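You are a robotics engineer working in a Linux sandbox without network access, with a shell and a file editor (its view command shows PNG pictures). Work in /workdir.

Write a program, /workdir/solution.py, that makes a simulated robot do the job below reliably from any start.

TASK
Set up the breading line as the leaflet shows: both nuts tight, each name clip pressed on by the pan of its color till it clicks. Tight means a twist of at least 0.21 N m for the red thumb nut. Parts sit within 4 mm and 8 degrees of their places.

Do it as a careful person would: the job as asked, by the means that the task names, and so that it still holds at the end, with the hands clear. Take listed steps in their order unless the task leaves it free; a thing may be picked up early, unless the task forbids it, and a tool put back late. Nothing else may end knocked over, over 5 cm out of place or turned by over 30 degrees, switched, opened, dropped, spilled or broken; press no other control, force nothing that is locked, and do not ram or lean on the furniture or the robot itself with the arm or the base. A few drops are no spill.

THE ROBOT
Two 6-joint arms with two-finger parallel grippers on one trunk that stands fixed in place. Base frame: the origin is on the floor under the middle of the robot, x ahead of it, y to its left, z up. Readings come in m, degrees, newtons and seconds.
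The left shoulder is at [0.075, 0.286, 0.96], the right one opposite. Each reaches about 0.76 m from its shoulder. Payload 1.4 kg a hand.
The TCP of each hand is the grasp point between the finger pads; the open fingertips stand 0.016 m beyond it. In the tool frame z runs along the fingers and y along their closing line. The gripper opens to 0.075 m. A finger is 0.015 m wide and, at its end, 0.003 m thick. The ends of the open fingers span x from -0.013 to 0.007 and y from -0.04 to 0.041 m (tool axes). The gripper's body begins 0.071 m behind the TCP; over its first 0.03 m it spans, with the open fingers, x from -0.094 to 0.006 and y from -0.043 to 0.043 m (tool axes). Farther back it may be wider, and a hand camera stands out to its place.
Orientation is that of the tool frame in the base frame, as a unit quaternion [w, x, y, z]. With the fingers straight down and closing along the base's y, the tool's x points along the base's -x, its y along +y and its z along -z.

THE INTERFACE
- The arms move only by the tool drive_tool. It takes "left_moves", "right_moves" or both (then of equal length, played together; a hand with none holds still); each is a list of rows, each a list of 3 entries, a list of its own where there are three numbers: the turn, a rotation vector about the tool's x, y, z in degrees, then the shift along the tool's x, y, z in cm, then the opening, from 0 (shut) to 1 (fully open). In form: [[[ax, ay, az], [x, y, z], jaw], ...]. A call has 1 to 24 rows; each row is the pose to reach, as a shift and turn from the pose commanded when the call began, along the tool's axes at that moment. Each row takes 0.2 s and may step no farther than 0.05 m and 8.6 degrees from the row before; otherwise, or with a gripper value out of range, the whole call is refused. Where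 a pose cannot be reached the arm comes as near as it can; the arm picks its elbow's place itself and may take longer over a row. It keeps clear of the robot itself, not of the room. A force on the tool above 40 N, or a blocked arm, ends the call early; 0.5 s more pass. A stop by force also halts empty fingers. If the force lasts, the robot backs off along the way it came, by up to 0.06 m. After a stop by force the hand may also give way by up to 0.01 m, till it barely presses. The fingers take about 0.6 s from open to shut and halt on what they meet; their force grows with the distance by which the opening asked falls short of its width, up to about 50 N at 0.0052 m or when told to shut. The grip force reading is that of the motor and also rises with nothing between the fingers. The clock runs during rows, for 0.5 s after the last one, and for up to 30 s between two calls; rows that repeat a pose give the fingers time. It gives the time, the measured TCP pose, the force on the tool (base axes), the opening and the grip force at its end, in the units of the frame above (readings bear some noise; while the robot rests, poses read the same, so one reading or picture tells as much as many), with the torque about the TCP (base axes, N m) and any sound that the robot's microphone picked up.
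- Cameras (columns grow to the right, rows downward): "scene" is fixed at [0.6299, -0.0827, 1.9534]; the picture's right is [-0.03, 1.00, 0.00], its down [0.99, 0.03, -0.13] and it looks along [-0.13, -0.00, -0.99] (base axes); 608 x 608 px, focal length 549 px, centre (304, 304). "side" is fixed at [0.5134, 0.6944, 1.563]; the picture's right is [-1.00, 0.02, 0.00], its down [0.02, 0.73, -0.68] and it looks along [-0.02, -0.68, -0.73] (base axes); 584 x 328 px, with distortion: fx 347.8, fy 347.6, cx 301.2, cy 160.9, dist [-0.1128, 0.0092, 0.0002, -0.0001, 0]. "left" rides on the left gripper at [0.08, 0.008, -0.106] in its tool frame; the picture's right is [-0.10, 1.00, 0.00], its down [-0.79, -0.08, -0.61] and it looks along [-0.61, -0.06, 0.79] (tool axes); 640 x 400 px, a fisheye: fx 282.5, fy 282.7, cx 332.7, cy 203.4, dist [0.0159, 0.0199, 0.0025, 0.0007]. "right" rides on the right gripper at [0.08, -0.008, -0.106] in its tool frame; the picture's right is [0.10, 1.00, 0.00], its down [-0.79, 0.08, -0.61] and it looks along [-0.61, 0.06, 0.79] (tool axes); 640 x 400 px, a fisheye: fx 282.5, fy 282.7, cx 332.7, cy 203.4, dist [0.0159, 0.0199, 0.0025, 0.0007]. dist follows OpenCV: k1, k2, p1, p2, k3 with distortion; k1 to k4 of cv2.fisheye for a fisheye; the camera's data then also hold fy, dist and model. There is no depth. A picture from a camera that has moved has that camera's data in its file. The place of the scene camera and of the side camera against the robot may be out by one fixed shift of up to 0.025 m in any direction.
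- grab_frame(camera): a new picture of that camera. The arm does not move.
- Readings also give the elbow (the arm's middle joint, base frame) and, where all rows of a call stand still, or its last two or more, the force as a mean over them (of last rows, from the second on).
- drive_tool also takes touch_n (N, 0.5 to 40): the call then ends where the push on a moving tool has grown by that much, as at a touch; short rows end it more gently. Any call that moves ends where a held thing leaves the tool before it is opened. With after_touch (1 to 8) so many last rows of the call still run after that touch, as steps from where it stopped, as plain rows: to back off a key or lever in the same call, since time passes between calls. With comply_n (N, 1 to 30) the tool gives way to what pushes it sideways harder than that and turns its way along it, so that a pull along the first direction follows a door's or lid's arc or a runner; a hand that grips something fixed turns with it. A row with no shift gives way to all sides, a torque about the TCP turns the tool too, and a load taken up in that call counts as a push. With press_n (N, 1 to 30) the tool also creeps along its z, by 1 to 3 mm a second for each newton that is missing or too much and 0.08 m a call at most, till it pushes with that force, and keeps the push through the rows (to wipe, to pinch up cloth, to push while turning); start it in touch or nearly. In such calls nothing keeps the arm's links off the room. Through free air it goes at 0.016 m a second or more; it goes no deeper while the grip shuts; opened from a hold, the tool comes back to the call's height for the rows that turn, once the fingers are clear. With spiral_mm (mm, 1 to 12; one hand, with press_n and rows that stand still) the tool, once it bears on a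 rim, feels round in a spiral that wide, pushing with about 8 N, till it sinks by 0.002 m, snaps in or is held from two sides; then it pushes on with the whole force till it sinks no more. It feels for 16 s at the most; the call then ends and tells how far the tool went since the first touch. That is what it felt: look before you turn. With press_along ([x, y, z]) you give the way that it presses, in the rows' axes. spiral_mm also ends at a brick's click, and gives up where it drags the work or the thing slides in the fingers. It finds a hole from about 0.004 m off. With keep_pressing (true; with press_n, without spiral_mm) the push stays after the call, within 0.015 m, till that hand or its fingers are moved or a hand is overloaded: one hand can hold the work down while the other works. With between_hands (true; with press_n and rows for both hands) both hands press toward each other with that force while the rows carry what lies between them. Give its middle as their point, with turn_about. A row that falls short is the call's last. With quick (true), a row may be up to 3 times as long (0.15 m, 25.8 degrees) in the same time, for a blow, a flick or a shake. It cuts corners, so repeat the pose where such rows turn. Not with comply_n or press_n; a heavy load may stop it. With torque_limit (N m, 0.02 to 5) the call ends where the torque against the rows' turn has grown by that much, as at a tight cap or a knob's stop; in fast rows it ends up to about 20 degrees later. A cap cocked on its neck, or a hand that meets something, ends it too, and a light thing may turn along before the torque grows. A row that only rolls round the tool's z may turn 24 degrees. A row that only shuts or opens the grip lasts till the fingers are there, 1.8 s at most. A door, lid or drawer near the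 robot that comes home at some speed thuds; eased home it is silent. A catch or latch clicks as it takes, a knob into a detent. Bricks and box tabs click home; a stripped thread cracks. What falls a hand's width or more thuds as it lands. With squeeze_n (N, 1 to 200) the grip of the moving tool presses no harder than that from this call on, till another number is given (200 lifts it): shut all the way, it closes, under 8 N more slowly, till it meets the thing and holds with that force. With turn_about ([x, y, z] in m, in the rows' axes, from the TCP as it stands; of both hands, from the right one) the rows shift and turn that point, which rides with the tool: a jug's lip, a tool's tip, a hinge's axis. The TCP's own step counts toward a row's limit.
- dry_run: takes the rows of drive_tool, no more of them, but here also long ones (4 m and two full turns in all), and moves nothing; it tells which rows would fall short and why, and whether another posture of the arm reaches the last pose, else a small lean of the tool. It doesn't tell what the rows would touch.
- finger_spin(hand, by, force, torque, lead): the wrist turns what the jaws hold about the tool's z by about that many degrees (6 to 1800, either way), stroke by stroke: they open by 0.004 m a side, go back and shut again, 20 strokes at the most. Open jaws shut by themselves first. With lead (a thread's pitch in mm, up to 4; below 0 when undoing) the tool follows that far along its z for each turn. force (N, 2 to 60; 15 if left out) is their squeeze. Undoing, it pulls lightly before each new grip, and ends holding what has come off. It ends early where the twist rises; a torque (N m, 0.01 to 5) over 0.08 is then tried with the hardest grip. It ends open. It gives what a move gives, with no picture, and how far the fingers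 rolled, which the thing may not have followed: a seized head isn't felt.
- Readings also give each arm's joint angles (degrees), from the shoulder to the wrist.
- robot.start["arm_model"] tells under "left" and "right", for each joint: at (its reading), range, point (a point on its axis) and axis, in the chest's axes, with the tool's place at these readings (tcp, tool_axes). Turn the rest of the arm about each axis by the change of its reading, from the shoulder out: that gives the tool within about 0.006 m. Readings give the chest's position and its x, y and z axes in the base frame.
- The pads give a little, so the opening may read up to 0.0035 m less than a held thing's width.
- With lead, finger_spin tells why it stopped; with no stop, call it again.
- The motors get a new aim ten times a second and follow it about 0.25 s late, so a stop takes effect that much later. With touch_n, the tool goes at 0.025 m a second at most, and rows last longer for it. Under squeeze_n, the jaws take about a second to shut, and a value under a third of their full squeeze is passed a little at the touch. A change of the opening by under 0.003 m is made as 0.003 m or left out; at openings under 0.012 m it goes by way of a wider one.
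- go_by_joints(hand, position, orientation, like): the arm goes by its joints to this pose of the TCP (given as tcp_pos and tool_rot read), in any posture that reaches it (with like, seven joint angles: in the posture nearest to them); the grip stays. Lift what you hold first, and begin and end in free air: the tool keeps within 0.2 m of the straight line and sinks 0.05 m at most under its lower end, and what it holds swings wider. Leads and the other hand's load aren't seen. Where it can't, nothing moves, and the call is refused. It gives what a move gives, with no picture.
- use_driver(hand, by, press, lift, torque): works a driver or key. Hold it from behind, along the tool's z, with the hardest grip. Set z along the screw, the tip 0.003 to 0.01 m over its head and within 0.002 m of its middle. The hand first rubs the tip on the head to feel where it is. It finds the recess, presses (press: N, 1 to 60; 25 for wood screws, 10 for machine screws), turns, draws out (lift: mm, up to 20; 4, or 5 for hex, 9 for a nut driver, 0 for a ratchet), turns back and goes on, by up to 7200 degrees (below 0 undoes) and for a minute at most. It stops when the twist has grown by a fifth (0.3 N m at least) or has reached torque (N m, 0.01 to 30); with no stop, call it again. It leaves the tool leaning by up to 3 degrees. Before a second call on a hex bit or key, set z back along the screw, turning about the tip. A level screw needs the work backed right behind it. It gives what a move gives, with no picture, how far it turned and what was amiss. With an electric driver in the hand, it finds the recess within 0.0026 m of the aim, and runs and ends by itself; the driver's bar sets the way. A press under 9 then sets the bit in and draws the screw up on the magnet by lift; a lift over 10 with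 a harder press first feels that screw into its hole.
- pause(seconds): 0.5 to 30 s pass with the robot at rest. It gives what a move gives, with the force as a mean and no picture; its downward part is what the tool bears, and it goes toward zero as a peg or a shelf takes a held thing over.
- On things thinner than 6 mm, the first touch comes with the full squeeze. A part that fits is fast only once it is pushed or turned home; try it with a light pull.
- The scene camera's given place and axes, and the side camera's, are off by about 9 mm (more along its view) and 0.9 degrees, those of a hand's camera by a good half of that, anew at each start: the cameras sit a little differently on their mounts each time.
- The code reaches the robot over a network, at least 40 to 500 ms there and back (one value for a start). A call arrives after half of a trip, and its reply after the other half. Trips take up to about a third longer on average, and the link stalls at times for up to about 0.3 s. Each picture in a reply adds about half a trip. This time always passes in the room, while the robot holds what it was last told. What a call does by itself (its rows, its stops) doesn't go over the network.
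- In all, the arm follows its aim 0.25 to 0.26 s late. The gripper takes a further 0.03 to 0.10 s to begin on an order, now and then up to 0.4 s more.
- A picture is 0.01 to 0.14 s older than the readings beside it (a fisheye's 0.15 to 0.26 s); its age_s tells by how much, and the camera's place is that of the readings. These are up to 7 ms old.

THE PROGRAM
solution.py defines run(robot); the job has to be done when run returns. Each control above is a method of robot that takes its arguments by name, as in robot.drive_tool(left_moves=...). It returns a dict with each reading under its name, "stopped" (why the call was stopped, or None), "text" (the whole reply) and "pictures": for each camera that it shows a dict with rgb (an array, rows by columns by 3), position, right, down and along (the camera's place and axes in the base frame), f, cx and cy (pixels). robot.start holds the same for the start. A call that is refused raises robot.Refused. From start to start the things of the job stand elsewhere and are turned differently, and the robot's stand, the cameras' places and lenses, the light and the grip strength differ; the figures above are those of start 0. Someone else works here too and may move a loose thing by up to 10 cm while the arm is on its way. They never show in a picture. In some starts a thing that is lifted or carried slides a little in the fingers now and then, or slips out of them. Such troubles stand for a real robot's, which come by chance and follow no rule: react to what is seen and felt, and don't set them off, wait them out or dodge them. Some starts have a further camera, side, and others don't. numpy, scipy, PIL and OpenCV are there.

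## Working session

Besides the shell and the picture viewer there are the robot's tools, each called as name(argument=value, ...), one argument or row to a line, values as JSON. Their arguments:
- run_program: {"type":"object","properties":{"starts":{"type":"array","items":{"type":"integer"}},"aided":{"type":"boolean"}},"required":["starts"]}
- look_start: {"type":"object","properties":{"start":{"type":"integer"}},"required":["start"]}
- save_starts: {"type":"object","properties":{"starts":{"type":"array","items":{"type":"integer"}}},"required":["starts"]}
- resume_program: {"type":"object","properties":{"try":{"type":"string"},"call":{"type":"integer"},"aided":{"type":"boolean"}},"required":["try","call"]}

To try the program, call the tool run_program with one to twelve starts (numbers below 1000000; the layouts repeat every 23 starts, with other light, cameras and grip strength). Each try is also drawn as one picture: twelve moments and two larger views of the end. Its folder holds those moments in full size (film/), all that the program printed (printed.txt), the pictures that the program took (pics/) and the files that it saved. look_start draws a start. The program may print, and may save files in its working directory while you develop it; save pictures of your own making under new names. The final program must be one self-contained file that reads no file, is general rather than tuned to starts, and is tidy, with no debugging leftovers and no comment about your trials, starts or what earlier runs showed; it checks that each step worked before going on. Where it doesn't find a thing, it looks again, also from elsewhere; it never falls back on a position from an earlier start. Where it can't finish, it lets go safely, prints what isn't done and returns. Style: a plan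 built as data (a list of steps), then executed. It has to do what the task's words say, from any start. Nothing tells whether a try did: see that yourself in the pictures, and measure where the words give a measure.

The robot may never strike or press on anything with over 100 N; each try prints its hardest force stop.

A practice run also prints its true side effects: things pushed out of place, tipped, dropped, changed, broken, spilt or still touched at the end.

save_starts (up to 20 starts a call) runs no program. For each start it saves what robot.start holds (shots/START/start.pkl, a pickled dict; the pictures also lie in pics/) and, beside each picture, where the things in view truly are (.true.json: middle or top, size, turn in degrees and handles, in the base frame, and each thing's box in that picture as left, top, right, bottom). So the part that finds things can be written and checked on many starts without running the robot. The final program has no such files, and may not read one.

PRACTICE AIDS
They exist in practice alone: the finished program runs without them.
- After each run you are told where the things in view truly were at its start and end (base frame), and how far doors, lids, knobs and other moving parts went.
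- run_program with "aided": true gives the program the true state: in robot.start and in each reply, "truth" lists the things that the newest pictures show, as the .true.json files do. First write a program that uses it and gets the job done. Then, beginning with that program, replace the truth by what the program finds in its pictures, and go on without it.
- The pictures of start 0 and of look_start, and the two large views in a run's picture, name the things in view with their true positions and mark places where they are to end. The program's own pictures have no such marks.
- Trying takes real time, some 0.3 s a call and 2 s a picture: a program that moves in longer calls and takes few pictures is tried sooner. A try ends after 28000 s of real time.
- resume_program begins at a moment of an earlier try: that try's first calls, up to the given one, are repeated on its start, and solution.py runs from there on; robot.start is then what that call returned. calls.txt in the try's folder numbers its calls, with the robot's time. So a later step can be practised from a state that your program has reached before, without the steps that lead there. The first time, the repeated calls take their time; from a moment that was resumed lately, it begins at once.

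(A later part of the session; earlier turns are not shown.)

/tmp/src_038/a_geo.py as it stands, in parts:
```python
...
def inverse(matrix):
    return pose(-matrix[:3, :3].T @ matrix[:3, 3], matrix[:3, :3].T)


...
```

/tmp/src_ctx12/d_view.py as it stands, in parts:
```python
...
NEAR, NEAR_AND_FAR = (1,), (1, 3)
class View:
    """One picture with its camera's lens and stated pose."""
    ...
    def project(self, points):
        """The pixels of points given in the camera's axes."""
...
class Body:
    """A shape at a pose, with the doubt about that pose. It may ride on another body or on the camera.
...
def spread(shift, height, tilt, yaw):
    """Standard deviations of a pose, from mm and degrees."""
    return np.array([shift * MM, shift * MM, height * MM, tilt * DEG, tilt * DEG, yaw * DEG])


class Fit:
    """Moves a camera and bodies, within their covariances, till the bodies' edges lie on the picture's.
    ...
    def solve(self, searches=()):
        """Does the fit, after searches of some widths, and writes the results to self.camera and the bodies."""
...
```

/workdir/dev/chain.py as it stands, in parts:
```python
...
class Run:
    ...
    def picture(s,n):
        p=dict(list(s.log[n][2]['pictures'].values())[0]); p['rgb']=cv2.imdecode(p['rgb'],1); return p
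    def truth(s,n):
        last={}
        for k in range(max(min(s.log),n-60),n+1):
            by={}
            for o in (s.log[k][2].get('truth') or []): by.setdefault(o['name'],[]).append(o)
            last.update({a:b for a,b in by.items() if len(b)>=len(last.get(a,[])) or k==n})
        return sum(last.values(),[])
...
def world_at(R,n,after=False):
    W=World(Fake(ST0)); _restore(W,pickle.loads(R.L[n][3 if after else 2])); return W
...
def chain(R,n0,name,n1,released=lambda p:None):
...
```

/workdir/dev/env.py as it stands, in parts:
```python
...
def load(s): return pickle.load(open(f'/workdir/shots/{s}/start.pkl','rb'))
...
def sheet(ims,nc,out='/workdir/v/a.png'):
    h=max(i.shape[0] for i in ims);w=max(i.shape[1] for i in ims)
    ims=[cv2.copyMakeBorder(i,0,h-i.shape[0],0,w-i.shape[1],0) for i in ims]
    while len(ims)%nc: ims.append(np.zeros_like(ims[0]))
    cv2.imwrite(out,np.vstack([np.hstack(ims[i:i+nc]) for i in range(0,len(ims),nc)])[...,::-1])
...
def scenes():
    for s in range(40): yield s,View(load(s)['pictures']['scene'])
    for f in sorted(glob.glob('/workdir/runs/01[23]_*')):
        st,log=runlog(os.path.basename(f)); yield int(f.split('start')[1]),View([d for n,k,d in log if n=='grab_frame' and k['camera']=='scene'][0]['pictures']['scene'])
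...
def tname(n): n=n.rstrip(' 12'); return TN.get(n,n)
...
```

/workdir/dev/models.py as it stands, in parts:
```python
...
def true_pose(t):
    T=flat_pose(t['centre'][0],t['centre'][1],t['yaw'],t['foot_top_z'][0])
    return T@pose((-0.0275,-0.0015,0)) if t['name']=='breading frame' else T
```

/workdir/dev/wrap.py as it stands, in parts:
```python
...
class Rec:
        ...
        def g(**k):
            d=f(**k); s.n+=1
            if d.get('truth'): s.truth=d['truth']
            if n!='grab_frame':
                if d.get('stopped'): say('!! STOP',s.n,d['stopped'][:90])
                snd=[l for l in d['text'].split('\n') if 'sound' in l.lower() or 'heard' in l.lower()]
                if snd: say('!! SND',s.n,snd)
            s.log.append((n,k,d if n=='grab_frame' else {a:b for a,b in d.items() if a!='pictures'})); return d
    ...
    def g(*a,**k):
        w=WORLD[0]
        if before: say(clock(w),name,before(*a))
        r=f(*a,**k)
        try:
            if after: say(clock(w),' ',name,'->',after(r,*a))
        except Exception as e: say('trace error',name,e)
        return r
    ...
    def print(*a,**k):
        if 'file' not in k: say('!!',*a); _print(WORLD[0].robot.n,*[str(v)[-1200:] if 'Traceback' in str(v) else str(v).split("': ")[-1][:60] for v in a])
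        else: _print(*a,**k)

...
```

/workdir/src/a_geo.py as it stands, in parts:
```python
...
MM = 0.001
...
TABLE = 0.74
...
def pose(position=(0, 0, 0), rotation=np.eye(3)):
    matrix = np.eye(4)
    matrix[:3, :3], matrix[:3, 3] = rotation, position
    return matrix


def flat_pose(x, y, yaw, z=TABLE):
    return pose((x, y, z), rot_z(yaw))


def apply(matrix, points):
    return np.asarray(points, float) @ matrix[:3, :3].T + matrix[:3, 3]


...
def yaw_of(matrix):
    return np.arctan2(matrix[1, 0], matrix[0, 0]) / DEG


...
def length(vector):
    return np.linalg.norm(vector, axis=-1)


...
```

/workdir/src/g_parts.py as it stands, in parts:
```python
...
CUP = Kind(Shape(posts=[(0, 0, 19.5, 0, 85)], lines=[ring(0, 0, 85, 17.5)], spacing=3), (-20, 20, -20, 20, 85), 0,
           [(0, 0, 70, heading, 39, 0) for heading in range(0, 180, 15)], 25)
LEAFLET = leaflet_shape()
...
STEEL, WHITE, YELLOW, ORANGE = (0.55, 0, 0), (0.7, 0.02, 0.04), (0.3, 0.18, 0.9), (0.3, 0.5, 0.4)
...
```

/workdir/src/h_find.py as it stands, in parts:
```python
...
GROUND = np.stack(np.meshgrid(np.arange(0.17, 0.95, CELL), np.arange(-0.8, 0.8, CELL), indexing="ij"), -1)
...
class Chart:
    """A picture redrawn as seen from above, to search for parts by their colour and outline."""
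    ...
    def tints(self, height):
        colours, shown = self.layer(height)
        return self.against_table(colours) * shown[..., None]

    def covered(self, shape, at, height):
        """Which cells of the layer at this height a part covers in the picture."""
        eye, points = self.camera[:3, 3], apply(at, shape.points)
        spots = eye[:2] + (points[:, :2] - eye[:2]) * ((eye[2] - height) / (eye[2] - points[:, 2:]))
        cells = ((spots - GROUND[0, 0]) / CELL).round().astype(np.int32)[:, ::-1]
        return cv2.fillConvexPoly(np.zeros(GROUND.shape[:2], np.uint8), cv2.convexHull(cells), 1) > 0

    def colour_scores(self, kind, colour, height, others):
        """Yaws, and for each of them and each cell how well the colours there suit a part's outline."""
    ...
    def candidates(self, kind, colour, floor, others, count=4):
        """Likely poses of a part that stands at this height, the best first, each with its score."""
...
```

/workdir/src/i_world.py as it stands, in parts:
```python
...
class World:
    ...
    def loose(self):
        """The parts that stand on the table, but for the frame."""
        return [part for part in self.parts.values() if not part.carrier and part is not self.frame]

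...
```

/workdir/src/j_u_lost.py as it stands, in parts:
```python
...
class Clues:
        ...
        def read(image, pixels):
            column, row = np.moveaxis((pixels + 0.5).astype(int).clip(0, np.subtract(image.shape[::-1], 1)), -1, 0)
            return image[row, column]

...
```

```bash
cd /workdir; cat dev/offline.py; cat dev/fv.py; cat dev/ev.py; ls runs/045_start143 runs/045_start143/film | head -40; sed -n 20,56p runs/045_start143/calls.txt | cut -c1-200
```

```text
exec(open('/workdir/dev/env.py').read())
LEAF=pickle.load(open('/workdir/leaf.pkl','rb'))
def truth_world(s):
    st=load(s); R=Fake(st); W=World(R); th=truth(s)
    for p in W.parts.values():
        o=[o for o in th if o['name']==tname(p.name)][0]; th.remove(o); p.pose=true_pose(o)
    W.leaflet=LEAF[s%23]
    return W
def _restore(world,st):
    arms={a.hand:a for a in world.arms}; vars(world).update(st['world'])
    for n,d in st['parts'].items():
        p=world.parts[n]; vars(p).update(d); p.holder=arms.get(p.holder); p.seat=None if p.seat is None else SEATS[p.seat]
    for h,d in st['arms'].items():
        a=arms[h]; vars(a).update(d); a.load=world.parts.get(a.load)
def rundir(t): return glob.glob(f'/workdir/runs/{t}*')[0]
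def state_world(t,mark):
    d=rundir(t); S,L=pickle.load(open(d+'/states.pkl','rb')); st=pickle.load(open(d+'/log.pkl','rb'))[0]
    W=World(Fake(load(0))); _restore(W,pickle.loads(S[mark][1] if isinstance(mark,str) else [l for l in L if l[0]==abs(mark)][0][3 if mark>0 else 2])); return W
def pictures(t,n0=None):
    d=rundir(t); st,log=pickle.load(open(d+'/log.pkl','rb')); total=len(open(d+'/calls.txt').read().strip().split('\n')); n=total-sum(l[0]!='note' for l in log); P={}
    for name,k,r in log:
        if name=='note': continue
        n+=1
        if name=='grab_frame': P[n]=list(r['pictures'].values())[0]; P[n]['rgb']=cv2.imdecode(P[n]['rgb'],1)
    return P
# fv.py ncols scale [crop x0,y0,x1,y1|-] run:n run:n ...
import sys,glob,cv2,numpy as np
nc,sc,crop=int(sys.argv[1]),float(sys.argv[2]),sys.argv[3]; ims=[]
for a in sys.argv[4:]:
    if ':' in a: run,a=a.split(':'); r,s=run.split('_') if '_' in run else (run,'')
    d=glob.glob(f'/workdir/runs/{r}_start{s or "*"}')[0]; a=max(n for n in (int(f[-8:-4]) for f in glob.glob(d+'/fit/*.jpg')) if n<=int(a)); im=cv2.imread(f'{d}/fit/{a:04d}.jpg')
    if crop!='-': x0,y0,x1,y1=map(int,crop.split(',')); im=im[y0:y1,x0:x1]
    im=cv2.resize(im,None,fx=sc,fy=sc,interpolation=cv2.INTER_AREA); cv2.putText(im,f'{s}:{a}',(4,16),0,.55,(0,255,255),2); ims.append(im)
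while len(ims)%nc: ims.append(ims[0]*0)
cv2.imwrite('/workdir/v/a.png',np.vstack([np.hstack(ims[i:i+nc]) for i in range(0,len(ims),nc)]))
# ev.py run : final true errors of the parts, from aided logs
import pickle,sys,glob,numpy as np
NOM={'breading frame':[(27.5,1.5,778)],'splash guard':[(0,100,835)],'red thumb nut':[(-110,98,812),(110,98,812)],'white breading pan':[(-105,0,776)],'yellow breading pan':[(0,0,776)],'orange breading pan':[(105,0,776)],
'sifting grid':[(-105,0,776)],'draining grid':[(0,0,776)],'drip bridge':[(-52.5,0,805),(52.5,0,805)],'starch name clip':[(-105,-98,805)],'egg name clip':[(0,-98,805)],'crumbs name clip':[(105,-98,805)],'fork cup':[(187.5,30,788)]}
def R(a): a=np.radians(a); return np.array([[np.cos(a),-np.sin(a)],[np.sin(a),np.cos(a)]])
def errors(T,frame=False):
    f=[o for o in T if o['name']=='breading frame'][0]; yaw=f['yaw']; org=np.array(f['centre'][:2])*1000-R(yaw)@(27.5,1.5)
    def rows():
        out=[]
        for o in T:
            if o['name'] not in NOM: continue
            p=np.r_[(np.array(o['centre'][:2])*1000-org)@R(yaw),o['centre'][2]*1000]; n=min(NOM[o['name']],key=lambda n:np.linalg.norm(p-n)); out.append((o,np.array(n,float),p-n))
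        return out
    for _ in range(2):
        A=[];b=[]
        for o,n,e in rows():
            if any(k in o['name'] for k in('frame','nut','clip')) and np.abs(e).max()<4: A+=[[1,0,-n[1]],[0,1,n[0]]]; b+=list(e[:2])
        A+=[[0,0,50]]; b+=[0]
        x=np.linalg.lstsq(np.array(A,float),np.array(b),rcond=None)[0]; org=org+R(yaw)@x[:2]; yaw+=np.degrees(x[2])
    if frame: return org/1000,yaw
    return [(o['name'],e,0 if 'nut' in o['name'] or 'cup' in o['name'] else (o['yaw']-yaw+(180 if 'guard' in o['name'] else 90))%(360 if 'guard' in o['name'] else 180)-(180 if 'guard' in o['name'] else 90),o['tilt']) for o,n,e in rows()]
def line(T):
    E=errors(T); return '%2d '%len(E)+' '.join('%s%s(%.0f,%.0f,%.0f|%.0f,%d)'%('**' if np.linalg.norm(e)>3.5 or np.hypot(y,t)>7 else '',n.split()[0][:3]+n.split()[-1][:1],*e,y,t) for n,e,y,t in E if np.linalg.norm(e)>1.9 or np.hypot(y,t)>2.9)
if __name__=='__main__':
  for d in sorted(glob.glob(f'/workdir/runs/{sys.argv[1]}_start*')):
    st,log=pickle.load(open(d+'/log.pkl','rb')); last={}
    for n,k,r in log:
        if r and r.get('truth'):
            by={}
            for o in r['truth']: by.setdefault(o['name'],[]).append(o)
            last.update({a:b for a,b in by.items() if len(b)>=len(last.get(a,[]))})
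    print(d.split('start')[1],line(sum(last.values(),[]))[:330])
runs/045_start143:
calls.txt
film
film.png
fit
log.pkl
pics
printed.txt
solution.py
states.pkl
trace.txt

runs/045_start143/film:
00_0s.png
01_139s.png
02_310s.png
03_748s.png
04_1230s.png
05_1706s.png
06_2000s.png
07_2461s.png
08_2686s.png
09_2846s.png
10_3105s.png
11_3244s.png
20 83.5 s drive_tool
21 86.1 s drive_tool
22 91.7 s drive_tool
23 93.5 s drive_tool
24 93.7 s grab_frame
25 114.9 s drive_tool
26 116.8 s drive_tool
27 122.4 s drive_tool
28 125.7 s drive_tool
29 125.8 s grab_frame
30 130.2 s drive_tool
31 132.2 s drive_tool
32 134.3 s drive_tool
33 134.4 s grab_frame
34 136.9 s drive_tool
35 138.9 s drive_tool
36 141.2 s drive_tool
37 141.3 s grab_frame
38 143.7 s drive_tool
39 145.0 s drive_tool
40 147.6 s drive_tool
41 150.1 s drive_tool
42 150.2 s grab_frame
43 157.7 s drive_tool
44 159.0 s drive_tool
45 159.1 s grab_frame
46 164.4 s drive_tool
47 166.7 s drive_tool
48 166.9 s grab_frame
49 169.5 s drive_tool
50 171.0 s drive_tool
51 172.2 s drive_tool
52 175.0 s drive_tool
53 175.2 s grab_frame
54 185.9 s drive_tool
55 191.7 s drive_tool
56 194.7 s drive_tool
```

```bash
cd /workdir; export OMP_NUM_THREADS=1 OPENBLAS_NUM_THREADS=1; cat > dev/t_cup2.py <<'E'
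exec(open('/workdir/dev/chain.py').read().split("if __name__")[0])
for t in ('045_start143','044_start143'):
    R=Run(t); last=None
    for n in range(1,60):
        if n not in R.log: continue
        r=R.log[n][2]; T=r.get('truth') or []
        c=[o for o in T if o['name']=='fork cup']; g=[o for o in T if o['name']=='splash guard']
        s=(c and (c[0]['centre'],c[0]['tilt']))
        if n>=24: print(n,R.log[n][0][:5],s,g and (g[0]['centre'],g[0]['yaw']),r.get('right_tcp_pos'),r.get('heard',''))
    break
W=world_at(R,42,True)
for p in W.parts.values(): print(p.name,p.pose[:3,3].round(3),round(yaw_of(p.pose)))
E
python dev/t_cup2.py
```

```text
24 grab_ ([0.664, -0.354, 0.782], 0) ([0.476, 0.05, 0.777], -93.0) None 
25 drive ([0.664, -0.354, 0.782], 0) ([0.476, 0.05, 0.777], -93.0) [0.1312, -0.5728, 1.0621] 
26 drive ([0.664, -0.354, 0.782], 0) ([0.476, 0.05, 0.777], -93.0) [0.1312, -0.5728, 1.0622] 
27 drive ([0.664, -0.354, 0.782], 0) ([0.476, 0.05, 0.777], -93.0) [0.5242, -0.2526, 0.9087] 
28 drive ([0.664, -0.354, 0.782], 0) ([0.476, 0.05, 0.777], -93.0) [0.4773, -0.0063, 0.8261] 
29 grab_ ([0.664, -0.354, 0.782], 0) ([0.476, 0.05, 0.777], -93.0) None 
30 drive ([0.664, -0.354, 0.782], 0) ([0.476, 0.05, 0.777], -93.0) [0.4757, -0.005, 0.8122] 
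31 drive ([0.664, -0.354, 0.782], 0) ([0.476, 0.05, 0.777], -93.0) [0.4761, -0.0054, 0.8124] 
32 drive ([0.664, -0.354, 0.782], 0) ([0.476, 0.05, 0.777], -93.0) [0.4756, -0.0042, 0.8125] 
33 grab_ ([0.664, -0.354, 0.782], 0) ([0.476, 0.05, 0.777], -93.0) None 
34 drive ([0.664, -0.354, 0.782], 0) ([0.476, 0.05, 0.777], -93.0) [0.4784, -0.0027, 0.8093] 
35 drive ([0.664, -0.354, 0.782], 0) ([0.476, 0.05, 0.777], -93.0) [0.4813, 0.0, 0.8097] 
36 drive ([0.664, -0.354, 0.782], 0) ([0.476, 0.05, 0.777], -93.0) [0.4797, -0.0022, 0.8074] 
37 grab_ ([0.664, -0.354, 0.782], 0) ([0.476, 0.05, 0.777], -93.0) None 
38 drive ([0.664, -0.354, 0.782], 0) ([0.476, 0.05, 0.777], -93.0) [0.4787, -0.0031, 0.8063] 
39 drive ([0.664, -0.354, 0.782], 0) ([0.476, 0.05, 0.778], -94.0) [0.4787, -0.0032, 0.8064] 
40 drive ([0.664, -0.354, 0.782], 0) ([0.471, 0.046, 0.784], -94.0) [0.4742, -0.0065, 0.814] 
41 drive ([0.664, -0.354, 0.782], 0) ([0.476, 0.05, 0.793], -94.0) [0.4792, -0.0037, 0.8232] 
42 grab_ ([0.664, -0.354, 0.782], 0) ([0.476, 0.05, 0.793], -94.0) None 
43 drive ([0.661, -0.409, 0.76], 90) ([0.475, -0.452, 0.8], 178.0) [0.4342, -0.4467, 0.8221] 
44 drive ([0.661, -0.409, 0.76], 90) ([0.475, -0.452, 0.799], 178.0) [0.435, -0.4454, 0.8215] 
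45 grab_ ([0.661, -0.409, 0.76], 90) ([0.475, -0.451, 0.799], 178.0) None 
46 drive ([0.661, -0.409, 0.76], 90) ([0.477, -0.447, 0.787], 179.0) [0.4376, -0.442, 0.8101] 
47 drive ([0.661, -0.409, 0.76], 90) ([0.479, -0.448, 0.788], 179.0) [0.4387, -0.4426, 0.8105] 
48 grab_ ([0.661, -0.409, 0.76], 90) ([0.479, -0.448, 0.788], 179.0) None 
49 drive ([0.661, -0.409, 0.76], 90) ([0.479, -0.448, 0.778], 179.0) [0.4382, -0.4444, 0.8] 
50 drive ([0.661, -0.409, 0.76], 90) ([0.479, -0.448, 0.778], 179.0) [0.439, -0.4439, 0.7998] 
51 drive ([0.661, -0.409, 0.76], 90) ([0.479, -0.449, 0.777], 179.0) [0.439, -0.4442, 0.7999] 
52 drive ([0.661, -0.409, 0.76], 90) ([0.479, -0.449, 0.777], 179.0) [0.4402, -0.4448, 0.8343] 
53 grab_ ([0.661, -0.409, 0.76], 90) ([0.479, -0.449, 0.777], 179.0) None 
54 drive ([0.661, -0.409, 0.76], 90) ([0.479, -0.449, 0.777], 179.0) [0.1325, -0.5696, 1.0596] 
55 drive ([0.661, -0.409, 0.76], 90) ([0.479, -0.449, 0.777], 179.0) [0.1325, -0.5697, 1.0599] 
56 drive ([0.661, -0.409, 0.76], 90) ([0.479, -0.449, 0.777], 179.0) [0.1325, -0.5697, 1.06] 
57 grab_ ([0.661, -0.409, 0.76], 90) ([0.479, -0.449, 0.777], 179.0) None 
58 drive ([0.661, -0.409, 0.76], 90) ([0.479, -0.449, 0.777], 179.0) [0.1325, -0.5698, 1.0601] 
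59 grab_ ([0.661, -0.409, 0.76], 90) ([0.479, -0.449, 0.777], 179.0) None 
frame [0.65 0.1  0.74] -92
white pan [0.54 0.41 0.74] 2
yellow pan [0.7  0.34 0.74] 88
orange pan [0.41 0.37 0.74] -5
guard [0.47 0.06 0.76] -92
sifting grid [ 0.78 -0.21  0.74] 127
draining grid [ 0.59 -0.21  0.74] 2
bridge 1 [ 0.42 -0.28  0.74] 167
bridge 2 [ 0.51 -0.27  0.74] 3
nut 1 [ 0.39 -0.13  0.74] 0
nut 2 [0.41 0.26 0.74] 0
egg clip [0.39 0.17 0.74] 171
crumbs clip [ 0.4  -0.04  0.74] 152
starch clip [0.37 0.07 0.74] 93
cup [ 0.37 -0.62  0.74] 0
```

```bash
cd /workdir; export OMP_NUM_THREADS=1 OPENBLAS_NUM_THREADS=1; cat src/h_find.py; cat dev/env.py; ls shots | tr '\n' ' '; cat > dev/t_surv.py <<'E'
exec(open('/workdir/dev/chain.py').read().split("if __name__")[0])
import os
for d in sorted(glob.glob('/workdir/runs/04[0-5]_start*')):
    t=d.split('/')[-1]
    try: R=Run(t)
    except Exception as e: continue
    if not R.L or min(R.L)>12 or min(R.log)>1: continue
    n=min(R.L); W=world_at(R,n); st=pickle.load(open(d+'/log.pkl','rb'))[0]; T=st.get('truth')
    if not T: continue
    bad=[]
    for p in W.parts.values():
        c=[o for o in T if o['name']==tname(p.name)]
        e=min(length(true_pose(o)[:2,3]-p.pose[:2,3]) for o in c) if c else -1
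        if e>.025 or e<0: bad.append((p.name,round(e,3),round(getattr(p,'mark',0),2)))
    print(t,bad,'cup mark %.2f'%W.parts['cup'].mark,'min mark %.2f'%min(p.mark for p in W.loose()))
E
python dev/t_surv.py
```

```text
# ---------------------------------------------------------------- finding parts anywhere on the table

CELL = 0.003
GROUND = np.stack(np.meshgrid(np.arange(0.17, 0.95, CELL), np.arange(-0.8, 0.8, CELL), indexing="ij"), -1)


def outside(kind, points):
    """How far points, given in a part's own x and y, lie outside its outline."""
    if kind.period == 0:
        return length(points) - kind.outline[0, 1]
    return np.maximum(kind.outline[:, 0] - points, points - kind.outline[:, 1]).max(-1)


def likeness(tints, colour):
    """From 0 to 1, how well tints agree with a colour."""
    brightness, chroma, wanted = tints[..., 0], tints[..., 1:], np.array(colour[1:])
    if length(wanted) < 0.1:
        return np.clip(brightness / (0.6 * colour[0]) - 0.3, 0, 1) * np.exp(-(length(chroma - wanted) / 0.16) ** 2)
    along = chroma @ unit(wanted)
    across = length(chroma - along[..., None] * unit(wanted))
    return np.clip(1.6 * along / length(wanted) - 0.2, 0, 1) * np.exp(-(across / (0.3 * along.clip(0.2))) ** 2)


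def correlate(image, pattern):
    return cv2.filter2D(image.astype(np.float32), -1, pattern.astype(np.float32), borderType=cv2.BORDER_CONSTANT)


class Chart:
    """A picture redrawn as seen from above, to search for parts by their colour and outline."""

    def __init__(self, view, camera):
        self.view, self.camera = view, camera
        colours, shown = self.layer(TABLE)
        middle = shown & (np.abs(GROUND[..., 0] - 0.58) < 0.2) & (np.abs(GROUND[..., 1]) < 0.6)
        self.table = np.median(colours[middle], 0)

    def layer(self, height):
        return self.view.from_above(self.camera, np.dstack([GROUND, np.full(GROUND.shape[:2], height)]))

    def against_table(self, colours):
        red, green, blue = np.moveaxis(np.log((colours.clip(0) + 4) / (self.table + 4)), -1, 0)
        return np.dstack([(red + green + blue) / 3, red - green, green - blue])

    def tints(self, height):
        colours, shown = self.layer(height)
        return self.against_table(colours) * shown[..., None]

    def covered(self, shape, at, height):
        """Which cells of the layer at this height a part covers in the picture."""
        eye, points = self.camera[:3, 3], apply(at, shape.points)
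        spots = eye[:2] + (points[:, :2] - eye[:2]) * ((eye[2] - height) / (eye[2] - points[:, 2:]))
        cells = ((spots - GROUND[0, 0]) / CELL).round().astype(np.int32)[:, ::-1]
        return cv2.fillConvexPoly(np.zeros(GROUND.shape[:2], np.uint8), cv2.convexHull(cells), 1) > 0

    def colour_scores(self, kind, colour, height, others):
        """Yaws, and for each of them and each cell how well the colours there suit a part's outline."""
        tints = self.tints(height)
        free = ~np.any([self.covered(*other, height) for other in others] + [tints[..., 0] == 0], 0)
        inner = likeness(tints, colour) * free
        strange = (1 - np.exp(-(length(tints * (0.3, 1, 1)) / 0.15) ** 2)) * free
        bands = [(inner, -1, 0, 1), (np.maximum(inner, 0.5 * strange), 0.003, 0.014, -1)]
        if kind is CUP:
            glint = tints[..., 0] * free
            bands = [(glint, -0.004, 0.001, 2), (glint, -0.012, -0.005, -1), (glint, 0.003, 0.008, -1),
                     (strange, -1, 0.02, -1)]
        half = int(length(np.abs(kind.outline).max(1)) / CELL) + 8
        cells = np.stack(np.mgrid[-half:half + 1, -half:half + 1], -1) * CELL
        yaws = np.arange(0, max(kind.period, 1), 6 if half > 45 else 12)
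        scores = np.zeros((len(yaws), *inner.shape), np.float32)
        for score, yaw in zip(scores, yaws):
            beyond = outside(kind, cells @ rot_z(yaw)[:2, :2])
            for image, low, high, weight in bands:
                band = (beyond > low) & (beyond <= high)
                score += correlate(image, band * (weight / band.sum()))
        return yaws, scores

    def edge_scores(self, shape, height):
        """Yaws, and for each of them and each cell how well the edges there suit those of the frame's deck.
        Directions are squared as complex numbers, so that an edge counts whichever side of it is brighter."""
        slope = np.dstack(np.gradient(self.tints(height)[..., 0])) @ (1, 1j)
        edges = gaussian_filter(slope ** 2 / (np.abs(slope) ** 2 + 0.03 ** 2), 1)
        top = np.abs(shape.points[:, 2] - DECK * MM) < 1e-4
        yaws, half = np.arange(0, 360, 2), int(length(shape.points).max() / CELL) + 1
        scores = np.zeros((len(yaws), *edges.shape), np.float32)
        for score, yaw in zip(scores, yaws):
            points, steps = (values[top] @ rot_z(yaw)[:2].T for values in (shape.points, shape.steps))
            pattern = np.zeros((2 * half + 1,) * 2, complex)
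            np.add.at(pattern, tuple((points / CELL + half).round().astype(int).T), -(unit(steps) @ (1, 1j)) ** 2)
            score += (correlate(edges.real, pattern.real) + correlate(edges.imag, pattern.imag)) / top.sum()
        return yaws, scores

    def candidates(self, kind, colour, floor, others, count=4):
        """Likely poses of a part that stands at this height, the best first, each with its score."""
        height = floor + kind.face_height
        yaws, scores = (self.edge_scores(kind.shape, height) if kind is FRAME
                        else self.colour_scores(kind, colour, height, others))
        best, found = scores.max(0), []
        for _ in range(count):
            cell = np.unravel_index(best.argmax(), best.shape)
            found.append((flat_pose(*GROUND[cell], yaws[scores[:, cell[0], cell[1]].argmax()], floor), best[cell]))
            best[length(GROUND - GROUND[cell]) < 0.03] = -9
        return found

    def find(self, kind, colour, others, floor=TABLE, camera_doubt=np.zeros(6)):
        """The best fit of a part among its candidates: its pose, a mark of up to 1, and the camera's pose."""
        results, found = [], self.candidates(kind, colour, floor, others)
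        for at, score in found:
            if score < found[0][1] - 0.3:
                break
            for start in [at, kind.turned_round(at)][:1 + (kind.period == 360)]:
                body = Body("part", kind.shape, start, spread(5, 0.3, 0.2, 5 * (kind.period > 0)))
                fit = Fit(self.view, self.camera, np.diag(camera_doubt ** 2), [body]).solve(NEAR)
                results.append((body.pose, 0.7 * body.agreement + 0.3 * score, fit.camera))
        return max(results, key=lambda result: result[1])

    def find_leaflet(self, frame):
        """The leaflet, which stands somewhere behind the frame, by its outline."""
        x, y = apply(frame, (*FRAME.outline.mean(1), 0))[:2]
        starts = itertools.product((0.19, 0.25), (-0.12, 0, 0.12), (-102, -90, -78))
        sheets = [Body("leaflet", LEAFLET, flat_pose(x + ahead, y + aside, yaw), spread(25, 1, 0.7, 4))
                  for ahead, aside, yaw in starts]
        return max(sheets, key=lambda sheet: Fit(self.view, self.camera, np.zeros((6, 6)), [sheet]).solve(NEAR).score)


import pickle,json,glob,sys,time,os
for _f in [f[9:] for f in sorted(glob.glob('/workdir/src/*.py'))]+['dev/models.py']: exec(compile(open('/workdir/'+_f).read(),_f,'exec'))
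def wrap(d,p=360): return (d+p/2)%p-p/2
np.set_printoptions(suppress=True,precision=2,linewidth=220)
def load(s): return pickle.load(open(f'/workdir/shots/{s}/start.pkl','rb'))
def truth(s):
    out={}
    for c in ('scene','side','left','right'):
        try: t=json.load(open(f'/workdir/shots/{s}/pics/000_{c}.true.json'))['things']
        except FileNotFoundError: continue
        for o in t: out[(o['name'],tuple(o['centre']))]=o
    return [o for o in out.values() if o['name'] in KIND]
def toolpose(d,h):
    q=d[h+'_tool_rot']; return pose(d[h+'_tcp_pos'],Rotation.from_quat([q[1],q[2],q[3],q[0]]).as_matrix())
def g6(v): return np.r_[v[:3]/MM,v[3:]/DEG]
def draw(fit,sc=2,rot=True,gamma=0.8):
    im=cv2.resize((255*(fit.view.rgb/255.)**gamma).astype('u1'),None,fx=sc,fy=sc,interpolation=cv2.INTER_CUBIC)
    if len(fit.owner)>=10:
        px=fit.linearise(fit.state)[0]
        for p,m in zip(px,getattr(fit,'match',np.zeros(len(px)))):
            cv2.circle(im,tuple(int(v) for v in ((p+.5)*sc-.5)*8),6,(0,255,0) if m>0.3 else (255,0,255),-1,cv2.LINE_AA,3)
    return im[::-1,::-1].copy() if rot and fit.view.fisheye else im
def sheet(ims,nc,out='/workdir/v/a.png'):
    h=max(i.shape[0] for i in ims);w=max(i.shape[1] for i in ims)
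    ims=[cv2.copyMakeBorder(i,0,h-i.shape[0],0,w-i.shape[1],0) for i in ims]
    while len(ims)%nc: ims.append(np.zeros_like(ims[0]))
    cv2.imwrite(out,np.vstack([np.hstack(ims[i:i+nc]) for i in range(0,len(ims),nc)])[...,::-1])
def rough_mask(view,tool,opening):
    cam=inverse(view.stated)@tool
    g=opening/2/MM
    hulls=[[(x,s*(g+y),z) for x,y,z in[(8,-2,20),(-14,-2,20),(8,5,20),(-14,5,20),(10,-3,-70),(-90,-3,-70),(10,32,-60),(-90,32,-60)]] for s in(-1,1)]
    hulls+=[[(x,y,z) for x in(-100,10) for y in(-62,62) for z in(-66,-160)]]
    for h in hulls:
        h=np.array(h)*MM; t=np.linspace(0,1,7)[:,None,None,None]
        P=(h[:,None]*t+h[None]*(1-t)).reshape(-1,3)
        cv2.fillConvexPoly(view.usable,cv2.convexHull(view.project(apply(cam,P)).astype('i4')),0)
def ray(view,px):
    p=(np.asarray(px,float)-view.centre)/view.focal; r=length(p); a=r.copy() if np.ndim(r) else r
    if view.fisheye:
        for _ in range(20): a=r/np.polyval([*view.dist[3::-1],1],a**2)
        return np.r_[p/r*np.sin(a),np.cos(a)]
    return unit(np.r_[p,1])
def runlog(name): return pickle.load(open(f'/workdir/runs/{name}/log.pkl','rb'))
SH={k:build(k) for k in PAR}
def scene_fit(s,view):
    bodies=[Body(o['name'],SH[KIND[o['name']]],true_pose(o),spread(.5,.2,.1,.3)) for o in truth(s%23)]
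    return Fit(view,view.stated,np.diag(spread(14,16,.6,.6)**2),bodies).solve(NEAR)
def scenes():
    for s in range(40): yield s,View(load(s)['pictures']['scene'])
    for f in sorted(glob.glob('/workdir/runs/01[23]_*')):
        st,log=runlog(os.path.basename(f)); yield int(f.split('start')[1]),View([d for n,k,d in log if n=='grab_frame' and k['camera']=='scene'][0]['pictures']['scene'])
TN={'frame':'breading frame','white pan':'white breading pan','yellow pan':'yellow breading pan','orange pan':'orange breading pan','guard':'splash guard','bridge':'drip bridge','nut':'red thumb nut','egg clip':'egg name clip','crumbs clip':'crumbs name clip','starch clip':'starch name clip','cup':'fork cup'}
def tname(n): n=n.rstrip(' 12'); return TN.get(n,n)
def true_of(part,things,to_true=np.eye(4)):
    return min([o for o in things if o['name']==tname(part.name)],key=lambda o:length(true_pose(o)[:2,3]-(to_true@part.pose)[:2,3]))
class Fake:
    def __init__(s,start): s.start=start; s.next=None
    def grab_frame(s,camera): return s.next
0 1 10 11 117 118 119 12 120 121 122 123 124 125 126 127 128 129 13 130 131 132 133 134 135 136 14 15 16 17 18 19 2 20 21 22 23 24 25 26 27 28 29 3 30 31 32 33 34 35 36 37 38 39 4 5 6 7 8 9 042_start117 [('guard', np.float64(0.025), np.float64(0.74)), ('sifting grid', np.float64(0.025), np.float64(0.83)), ('draining grid', np.float64(0.025), np.float64(0.78)), ('bridge 2', np.float64(0.027), np.float64(0.85)), ('nut 1', np.float64(0.025), np.float64(0.88)), ('cup', np.float64(0.028), np.float64(0.71))] cup mark 0.71 min mark 0.71
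042_start120 [] cup mark 0.56 min mark 0.56
042_start121 [('frame', np.float64(0.026), 0), ('white pan', np.float64(0.028), np.float64(0.83)), ('yellow pan', np.float64(0.033), np.float64(0.84)), ('sifting grid', np.float64(0.026), np.float64(0.8)), ('draining grid', np.float64(0.026), np.float64(0.76))] cup mark 0.60 min mark 0.60
042_start123 [('sifting grid', np.float64(0.026), np.float64(0.69)), ('bridge 1', np.float64(0.025), np.float64(0.81)), ('bridge 2', np.float64(0.025), np.float64(0.79)), ('cup', np.float64(0.025), np.float64(0.6))] cup mark 0.60 min mark 0.60
042_start124 [] cup mark 0.82 min mark 0.79
042_start126 [('sifting grid', np.float64(0.025), np.float64(0.73)), ('cup', np.float64(0.025), np.float64(0.69))] cup mark 0.69 min mark 0.69
042_start127 [] cup mark 0.83 min mark 0.73
042_start128 [('frame', np.float64(0.034), 0), ('white pan', np.float64(0.035), np.float64(0.85)), ('yellow pan', np.float64(0.038), np.float64(0.78)), ('orange pan', np.float64(0.034), np.float64(0.8)), ('guard', np.float64(0.033), np.float64(0.77)), ('sifting grid', np.float64(0.033), np.float64(0.74)), ('draining grid', np.float64(0.032), np.float64(0.77)), ('bridge 1', np.float64(0.033), np.float64(0.84)), ('bridge 2', np.float64(0.031), np.float64(0.83)), ('nut 1', np.float64(0.033), np.float64(0.88)), ('nut 2', np.float64(0.031), np.float64(0.88)), ('egg clip', np.float64(0.032), np.float64(0.76)), ('crumbs clip', np.float64(0.032), np.float64(0.79)), ('starch clip', np.float64(0.032), np.float64(0.89)), ('cup', np.float64(0.03), np.float64(0.59))] cup mark 0.59 min mark 0.59
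042_start130 [('frame', np.float64(0.048), 0), ('sifting grid', np.float64(0.025), np.float64(0.84))] cup mark 0.72 min mark 0.72
042_start131 [] cup mark 0.52 min mark 0.52
042_start133 [('frame', np.float64(0.066), 0), ('guard', np.float64(0.31), np.float64(0.52))] cup mark 0.62 min mark 0.52
042_start134 [] cup mark 0.51 min mark 0.51
044_start140 [] cup mark 0.61 min mark 0.61
044_start141 [('frame', np.float64(0.026), 0), ('white pan', np.float64(0.026), np.float64(0.81)), ('yellow pan', np.float64(0.028), np.float64(0.82)), ('orange pan', np.float64(0.027), np.float64(0.84)), ('guard', np.float64(0.028), np.float64(0.82)), ('sifting grid', np.float64(0.027), np.float64(0.74)), ('draining grid', np.float64(0.026), np.float64(0.75)), ('bridge 1', np.float64(0.026), np.float64(0.85)), ('bridge 2', np.float64(0.026), np.float64(0.84)), ('nut 1', np.float64(0.026), np.float64(0.88)), ('egg clip', np.float64(0.026), np.float64(0.81)), ('crumbs clip', np.float64(0.026), np.float64(0.78)), ('starch clip', np.float64(0.026), np.float64(0.89)), ('cup', np.float64(0.025), np.float64(0.62))] cup mark 0.62 min mark 0.62
044_start142 [] cup mark 0.62 min mark 0.62
044_start143 [('cup', np.float64(0.392), np.float64(0.25))] cup mark 0.25 min mark 0.25
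044_start145 [] cup mark 0.74 min mark 0.69
044_start146 [('sifting grid', np.float64(0.025), np.float64(0.75))] cup mark 0.54 min mark 0.54
045_start141 [('frame', np.float64(0.026), 0), ('white pan', np.float64(0.027), np.float64(0.81)), ('yellow pan', np.float64(0.028), np.float64(0.82)), ('orange pan', np.float64(0.027), np.float64(0.84)), ('guard', np.float64(0.028), np.float64(0.82)), ('sifting grid', np.float64(0.027), np.float64(0.74)), ('draining grid', np.float64(0.026), np.float64(0.75)), ('bridge 1', np.float64(0.026), np.float64(0.85)), ('bridge 2', np.float64(0.026), np.float64(0.84)), ('nut 1', np.float64(0.026), np.float64(0.88)), ('egg clip', np.float64(0.026), np.float64(0.81)), ('crumbs clip', np.float64(0.026), np.float64(0.78)), ('starch clip', np.float64(0.026), np.float64(0.89)), ('cup', np.float64(0.025), np.float64(0.62))] cup mark 0.62 min mark 0.62
045_start143 [('cup', np.float64(0.392), np.float64(0.25))] cup mark 0.25 min mark 0.25
045_start145 [] cup mark 0.74 min mark 0.69
045_start146 [('sifting grid', np.float64(0.025), np.float64(0.75))] cup mark 0.54 min mark 0.54
045_start147 [] cup mark 0.64 min mark 0.64
045_start148 [('draining grid', np.float64(0.025), np.float64(0.7))] cup mark 0.57 min mark 0.57
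```

```bash
cd /workdir; export OMP_NUM_THREADS=1 OPENBLAS_NUM_THREADS=1; cat > dev/t_cup3.py <<'E'
exec(open('/workdir/dev/chain.py').read().split("if __name__")[0])
R=Run('045_start143'); n=[k for k,l in R.log.items() if l[0]=='grab_frame' and l[1]['camera']=='scene'][0]
v=View(R.picture(n)); W=world_at(R,11); ch=Chart(v,W.scene_camera)
others=[(p.shape,p.pose) for p in W.parts.values() if p.kind is not CUP]+[(LEAFLET,W.leaflet)]
for at,s in ch.candidates(CUP,STEEL,TABLE,others,8):
    b=Body('c',CUP.shape,at,spread(5,.3,.2,0)); Fit(v,W.scene_camera,np.zeros((6,6)),[b]).solve(NEAR); print(at[:3,3],round(float(s),2),round(b.agreement,2),b.pose[:3,3])
px=v.project(apply(inverse(W.scene_camera),np.array([.664,-.354,.8]))).astype(int); print(px)
big=cv2.resize(v.rgb[px[1]-40:px[1]+40,px[0]-40:px[0]+40],None,fx=7.6,fy=7.6,interpolation=cv2.INTER_CUBIC)
sheet([v.rgb,big],2)
E
python dev/t_cup3.py
```

```text
[ 0.87 -0.04  0.74] 0.13 0.25 [ 0.87 -0.03  0.74]
[0.63 0.73 0.74] 0.11 0.04 [0.63 0.73 0.74]
[ 0.37 -0.58  0.74] 0.09 0.25 [ 0.37 -0.58  0.74]
[ 0.38 -0.63  0.74] 0.08 0.3 [ 0.37 -0.62  0.74]
[0.64 0.68 0.74] 0.06 0.11 [0.65 0.68 0.74]
[0.86 0.03 0.74] 0.06 0.53 [0.88 0.03 0.74]
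[ 0.87 -0.    0.74] 0.06 0.32 [0.87 0.   0.74]
[0.85 0.06 0.74] 0.06 0.29 [0.86 0.06 0.74]
[529 317]
```

View /workdir/v/a.png

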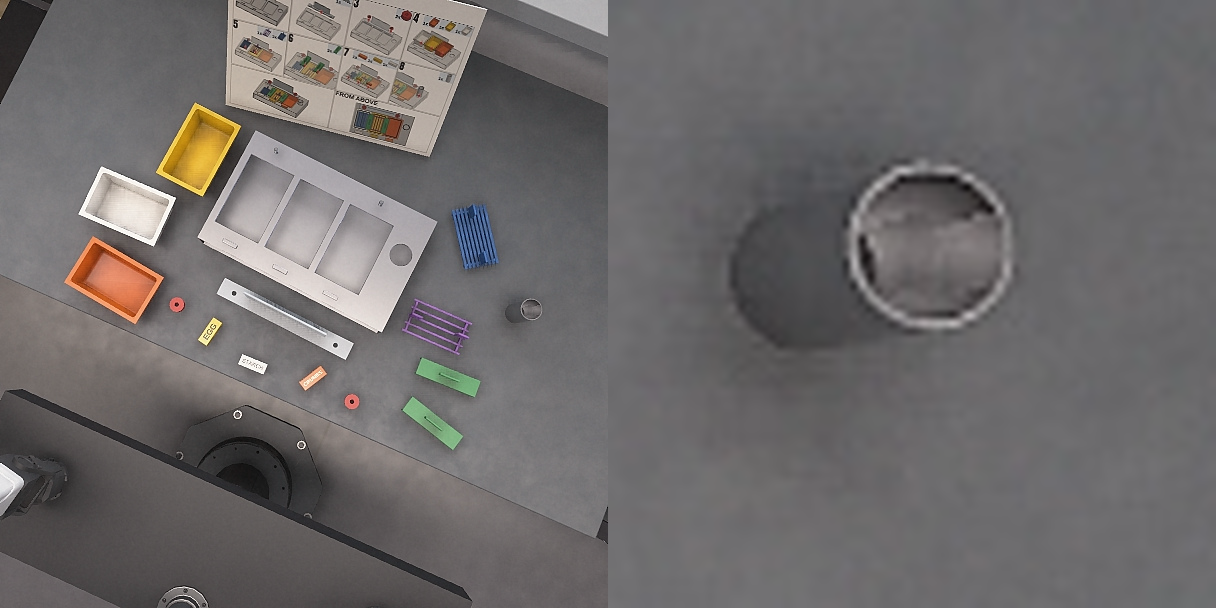

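```bash
cd /workdir; export OMP_NUM_THREADS=1 OPENBLAS_NUM_THREADS=1; cat >> dev/t_cup3.py <<'E'
h=TABLE+CUP.face_height
y,sc=ch.colour_scores(CUP,STEEL,h,others); d=length(GROUND-(.664,-.354))<.04
i,j=np.unravel_index(np.where(d,sc[0],-9).argmax(),d.shape); print(GROUND[i,j],sc[0,i,j])
t=ch.tints(h)[i-12:i+13,j-12:j+13]; r=length(GROUND[i-12:i+13,j-12:j+13]-GROUND[i,j])/MM
for lo in range(0,36,2): m=(r>=lo)&(r<lo+2); print(lo,t[m].mean(0))
b=Body('c',CUP.shape,flat_pose(*GROUND[i,j],0),spread(5,.3,.2,0)); Fit(v,W.scene_camera,np.zeros((6,6)),[b]).solve(NEAR); print(b.agreement,b.pose[:3,3]); print(ch.table, GROUND[i,j], [ch.covered(*o,h)[i,j] for o in others])
E
python dev/t_cup3.py | tail -22
```

```text
[529 317]
[ 0.68 -0.34] 0.0006494224
0 [-0.01  0.03 -0.01]
2 [-0.03  0.03 -0.01]
4 [-0.05  0.03 -0.01]
6 [-0.11  0.03 -0.01]
8 [-0.18  0.03 -0.01]
10 [-0.18  0.03 -0.01]
12 [-0.27  0.03 -0.01]
14 [-0.2   0.02 -0.01]
16 [-0.17  0.01 -0.01]
18 [-0.1   0.01 -0.01]
20 [-0.12 -0.01 -0.02]
22 [-0.2  -0.01 -0.02]
24 [-0.24 -0.02 -0.03]
26 [-0.22 -0.02 -0.03]
28 [-0.22 -0.01 -0.03]
30 [-0.21 -0.01 -0.02]
32 [-0.2  -0.01 -0.02]
34 [-0.2  -0.01 -0.02]
0.7647466788822994 [ 0.67 -0.34  0.74]
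[121.18 118.55 118.38] [ 0.68 -0.34] [np.False_, np.False_, np.False_, np.False_, np.False_, np.False_, np.False_, np.False_, np.False_, np.False_, np.False_, np.False_, np.False_, np.False_, np.False_]
```

```bash
cd /workdir; export OMP_NUM_THREADS=1 OPENBLAS_NUM_THREADS=1; cat src/b_shapes.py | sed -n 1,98p; cat > dev/mk_surv.py <<'E'
# surveys of all saved starts and runs, kept for finder tests
exec(open('/workdir/dev/chain.py').read().split("if __name__")[0])
out={}
for s in sorted(map(int,os.listdir('/workdir/shots'))):
    if s<40 or 1:
        st=load(s); out[s]=(st['pictures']['scene'],truth(s))
for d in sorted(glob.glob('/workdir/runs/04[0-5]_start*')):
    t=d.split('/')[-1]
    try: R=Run(t)
    except Exception as e: continue
    if not R.L or min(R.L)>12 or min(R.log)>1: continue
    n=[k for k,l in R.log.items() if l[0]=='grab_frame' and l[1]['camera']=='scene'][0]
    out[t]=(R.picture(n),[o for o in R.log[n][2]['truth'] if o['name'] in KIND])
pickle.dump(out,open('/workdir/scenes.pkl','wb')); print(list(out))
E
python dev/mk_surv.py
```

```text
# ---------------------------------------------------------------- shapes of the parts

def ring(x, y, z, radius, count=32):
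    angle = np.linspace(0, 2 * np.pi, count + 1)
    return np.c_[x + radius * np.cos(angle), y + radius * np.sin(angle), np.full(count + 1, z)]


def rounded(half_x, half_y, z, radius):
    """The four straight sides of a rectangle with rounded corners."""
    sides = [[(s * half_x, radius - half_y, z), (s * half_x, half_y - radius, z)] for s in (-1, 1)]
    return sides + [[(radius - half_x, s * half_y, z), (half_x - radius, s * half_y, z)] for s in (-1, 1)]


class Shape:
    """A rigid thing, given in mm: boxes (x0, x1, y0, y1, z0, z1) whose edges show, upright posts
    (x, y, radius, z0, z1), further lines, and blocks that only hide what lies behind them."""

    def __init__(self, boxes=(), posts=(), lines=(), blocks=(), spacing=2.0):
        self.posts = np.reshape(posts, (-1, 5)) * MM
        solids = np.reshape(list(boxes) + list(blocks), (-1, 3, 2)) * MM
        self.low, self.high = solids[:, :, 0], solids[:, :, 1]
        self.spacing = spacing * MM
        edges = [self._box_edges(box) for box in solids[:len(boxes)]]
        rims = [ring(x, y, z, radius) for x, y, radius, *ends in posts for z in ends]
        for line in list(lines) + rims:
            line = np.array(line) * MM
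            edges += [self._samples(a, b) for a, b in zip(line, line[1:])]
        self.points = np.vstack([points for points, _ in edges])
        self.steps = np.vstack([steps for _, steps in edges])
        self.bounds = np.array([self.points.min(0), self.points.max(0)])

    def _samples(self, start, end):
        count = max(1, round(float(length(end - start)) / self.spacing))
        step = (end - start) / count
        return start + np.outer(np.arange(count) + 0.5, step), np.tile(step, (count, 1))

    def _box_edges(self, box):
        """Samples of a box's edges, without those that lie flush with or inside other boxes."""
        points, steps = [], []
        for axis, side_a, side_b in itertools.product(range(3), (0, 1), (0, 1)):
            a, b = (axis + 1) % 3, (axis + 2) % 3
            ends = np.zeros((2, 3))
            ends[:, axis], ends[:, a], ends[:, b] = box[axis], box[a, side_a], box[b, side_b]
            along, step = self._samples(*ends)
            filled = sum(self.distance(along + 1e-4 * (i * np.eye(3)[a] + j * np.eye(3)[b])) < 0
                         for i in (-1, 1) for j in (-1, 1))
            points.append(along[filled == 1])
            steps.append(step[filled == 1])
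        return np.vstack(points), np.vstack(steps)

    def distance(self, points):
        """The distance of points from the solid, below zero inside it."""
        points = points[:, None]
        beyond = np.maximum(self.low - points, points - self.high)
        x, y, radius, bottom, top = self.posts.T
        radial = np.hypot(points[..., 0] - x, points[..., 1] - y) - radius
        axial = np.maximum(bottom - points[..., 2], points[..., 2] - top)
        parts = [length(np.maximum(b, 0)) + np.minimum(b.max(-1), 0)
                 for b in (beyond, np.stack([radial, axial], -1))]
        return np.hstack(parts).min(1)

    def edges(self, eye):
        """Edge samples and their steps, with the outlines of the posts as seen from eye."""
        points, steps = [self.points], [self.steps]
        for x, y, radius, bottom, top in self.posts:
            toward = eye[:2] - (x, y)
            spread = np.arccos(min(1.0, radius / length(toward)))
            for angle in np.arctan2(toward[1], toward[0]) + np.array([-spread, spread]):
                foot = np.array([x + radius * np.cos(angle), y + radius * np.sin(angle), bottom])
                along, step = self._samples(foot, foot + EZ * (top - bottom))
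                points.append(along)
                steps.append(step)
        return np.vstack(points), np.vstack(steps)

    def hides(self, eye, points, margin=-0.2 * MM):
        """Whether the solid, grown by margin, lies between eye and each of the points."""
        rays = points - eye
        rays[np.abs(rays) < 1e-9] = 1e-9
        hidden = np.zeros(len(points), bool)
        near = np.flatnonzero(crosses(eye, rays, self.bounds[:1] - 0.01, self.bounds[1:] + 0.01)[:, 0])
        rays = rays[near]
        hit = crosses(eye, rays, self.low - margin, self.high + margin).any(1)
        for x, y, radius, bottom, top in self.posts:
            spans = np.clip((np.array([[bottom - margin], [top + margin]]) - eye[2]) / rays[:, 2], 0, 1)
            first, last = spans.min(0), spans.max(0)
            offset = eye[:2] - (x, y)
            closest = np.clip(-(rays[:, :2] @ offset) / (rays[:, :2] ** 2).sum(1), first, last)
            hit |= (last > first) & (length(offset + closest[:, None] * rays[:, :2]) < radius + margin)
        hidden[near] = hit
        return hidden


def crosses(eye, rays, low, high):
    """For each ray from eye and each box, whether the ray enters the box before its own end."""
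    a, b = (low - eye) / rays[:, None], (high - eye) / rays[:, None]
    return np.maximum(np.minimum(a, b).max(-1), 0) < np.minimum(np.maximum(a, b).min(-1), 1)


[0, 1, 2, 3, 4, 5, 6, 7, 8, 9, 10, 11, 12, 13, 14, 15, 16, 17, 18, 19, 20, 21, 22, 23, 24, 25, 26, 27, 28, 29, 30, 31, 32, 33, 34, 35, 36, 37, 38, 39, 117, 118, 119, 120, 121, 122, 123, 124, 125, 126, 127, 128, 129, 130, 131, 132, 133, 134, 135, 136, '042_start117', '042_start120', '042_start121', '042_start123', '042_start124', '042_start126', '042_start127', '042_start128', '042_start130', '042_start131', '042_start133', '042_start134', '044_start140', '044_start141', '044_start142', '044_start143', '044_start145', '044_start146', '045_start141', '045_start143', '045_start145', '045_start146', '045_start147', '045_start148']
```

save_starts(
  starts=[200,201,202,203,204,205,206,207,208,209,210,211,212,213,214,215,216,217,218,219],
)

```text
shots/200: start.pkl, pics/000_scene.true.json, pics/000_right.true.json, pics/000_left.true.json, pics/000_side.true.json
shots/201: start.pkl, pics/000_scene.true.json, pics/000_right.true.json, pics/000_left.true.json, pics/000_side.true.json
shots/202: start.pkl, pics/000_scene.true.json, pics/000_right.true.json, pics/000_left.true.json, pics/000_side.true.json
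shots/203: start.pkl, pics/000_scene.true.json, pics/000_right.true.json, pics/000_left.true.json, pics/000_side.true.json
shots/204: start.pkl, pics/000_scene.true.json, pics/000_right.true.json, pics/000_left.true.json, pics/000_side.true.json
shots/205: start.pkl, pics/000_scene.true.json, pics/000_right.true.json, pics/000_left.true.json, pics/000_side.true.json
shots/206: start.pkl, pics/000_scene.true.json, pics/000_right.true.json, pics/000_left.true.json, pics/000_side.true.json
shots/207: start.pkl, pics/000_scene.true.json, pics/000_right.true.json, pics/000_left.true.json, pics/000_side.true.json
shots/208: start.pkl, pics/000_scene.true.json, pics/000_right.true.json, pics/000_left.true.json, pics/000_side.true.json
shots/209: start.pkl, pics/000_scene.true.json, pics/000_right.true.json, pics/000_left.true.json, pics/000_side.true.json
shots/210: start.pkl, pics/000_scene.true.json, pics/000_right.true.json, pics/000_left.true.json, pics/000_side.true.json
shots/211: start.pkl, pics/000_scene.true.json, pics/000_right.true.json, pics/000_left.true.json, pics/000_side.true.json
shots/212: start.pkl, pics/000_scene.true.json, pics/000_right.true.json, pics/000_left.true.json, pics/000_side.true.json
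shots/213: start.pkl, pics/000_scene.true.json, pics/000_right.true.json, pics/000_left.true.json, pics/000_side.true.json
shots/214: start.pkl, pics/000_scene.true.json, pics/000_right.true.json, pics/000_left.true.json, pics/000_side.true.json
shots/215: start.pkl, pics/000_scene.true.json, pics/000_right.true.json, pics/000_left.true.json, pics/000_side.true.json
shots/216: start.pkl, pics/000_scene.true.json, pics/000_right.true.json, pics/000_left.true.json, pics/000_side.true.json
shots/217: start.pkl, pics/000_scene.true.json, pics/000_right.true.json, pics/000_left.true.json, pics/000_side.true.json
shots/218: start.pkl, pics/000_scene.true.json, pics/000_right.true.json, pics/000_left.true.json, pics/000_side.true.json
shots/219: start.pkl, pics/000_scene.true.json, pics/000_right.true.json, pics/000_left.true.json, pics/000_side.true.json
```

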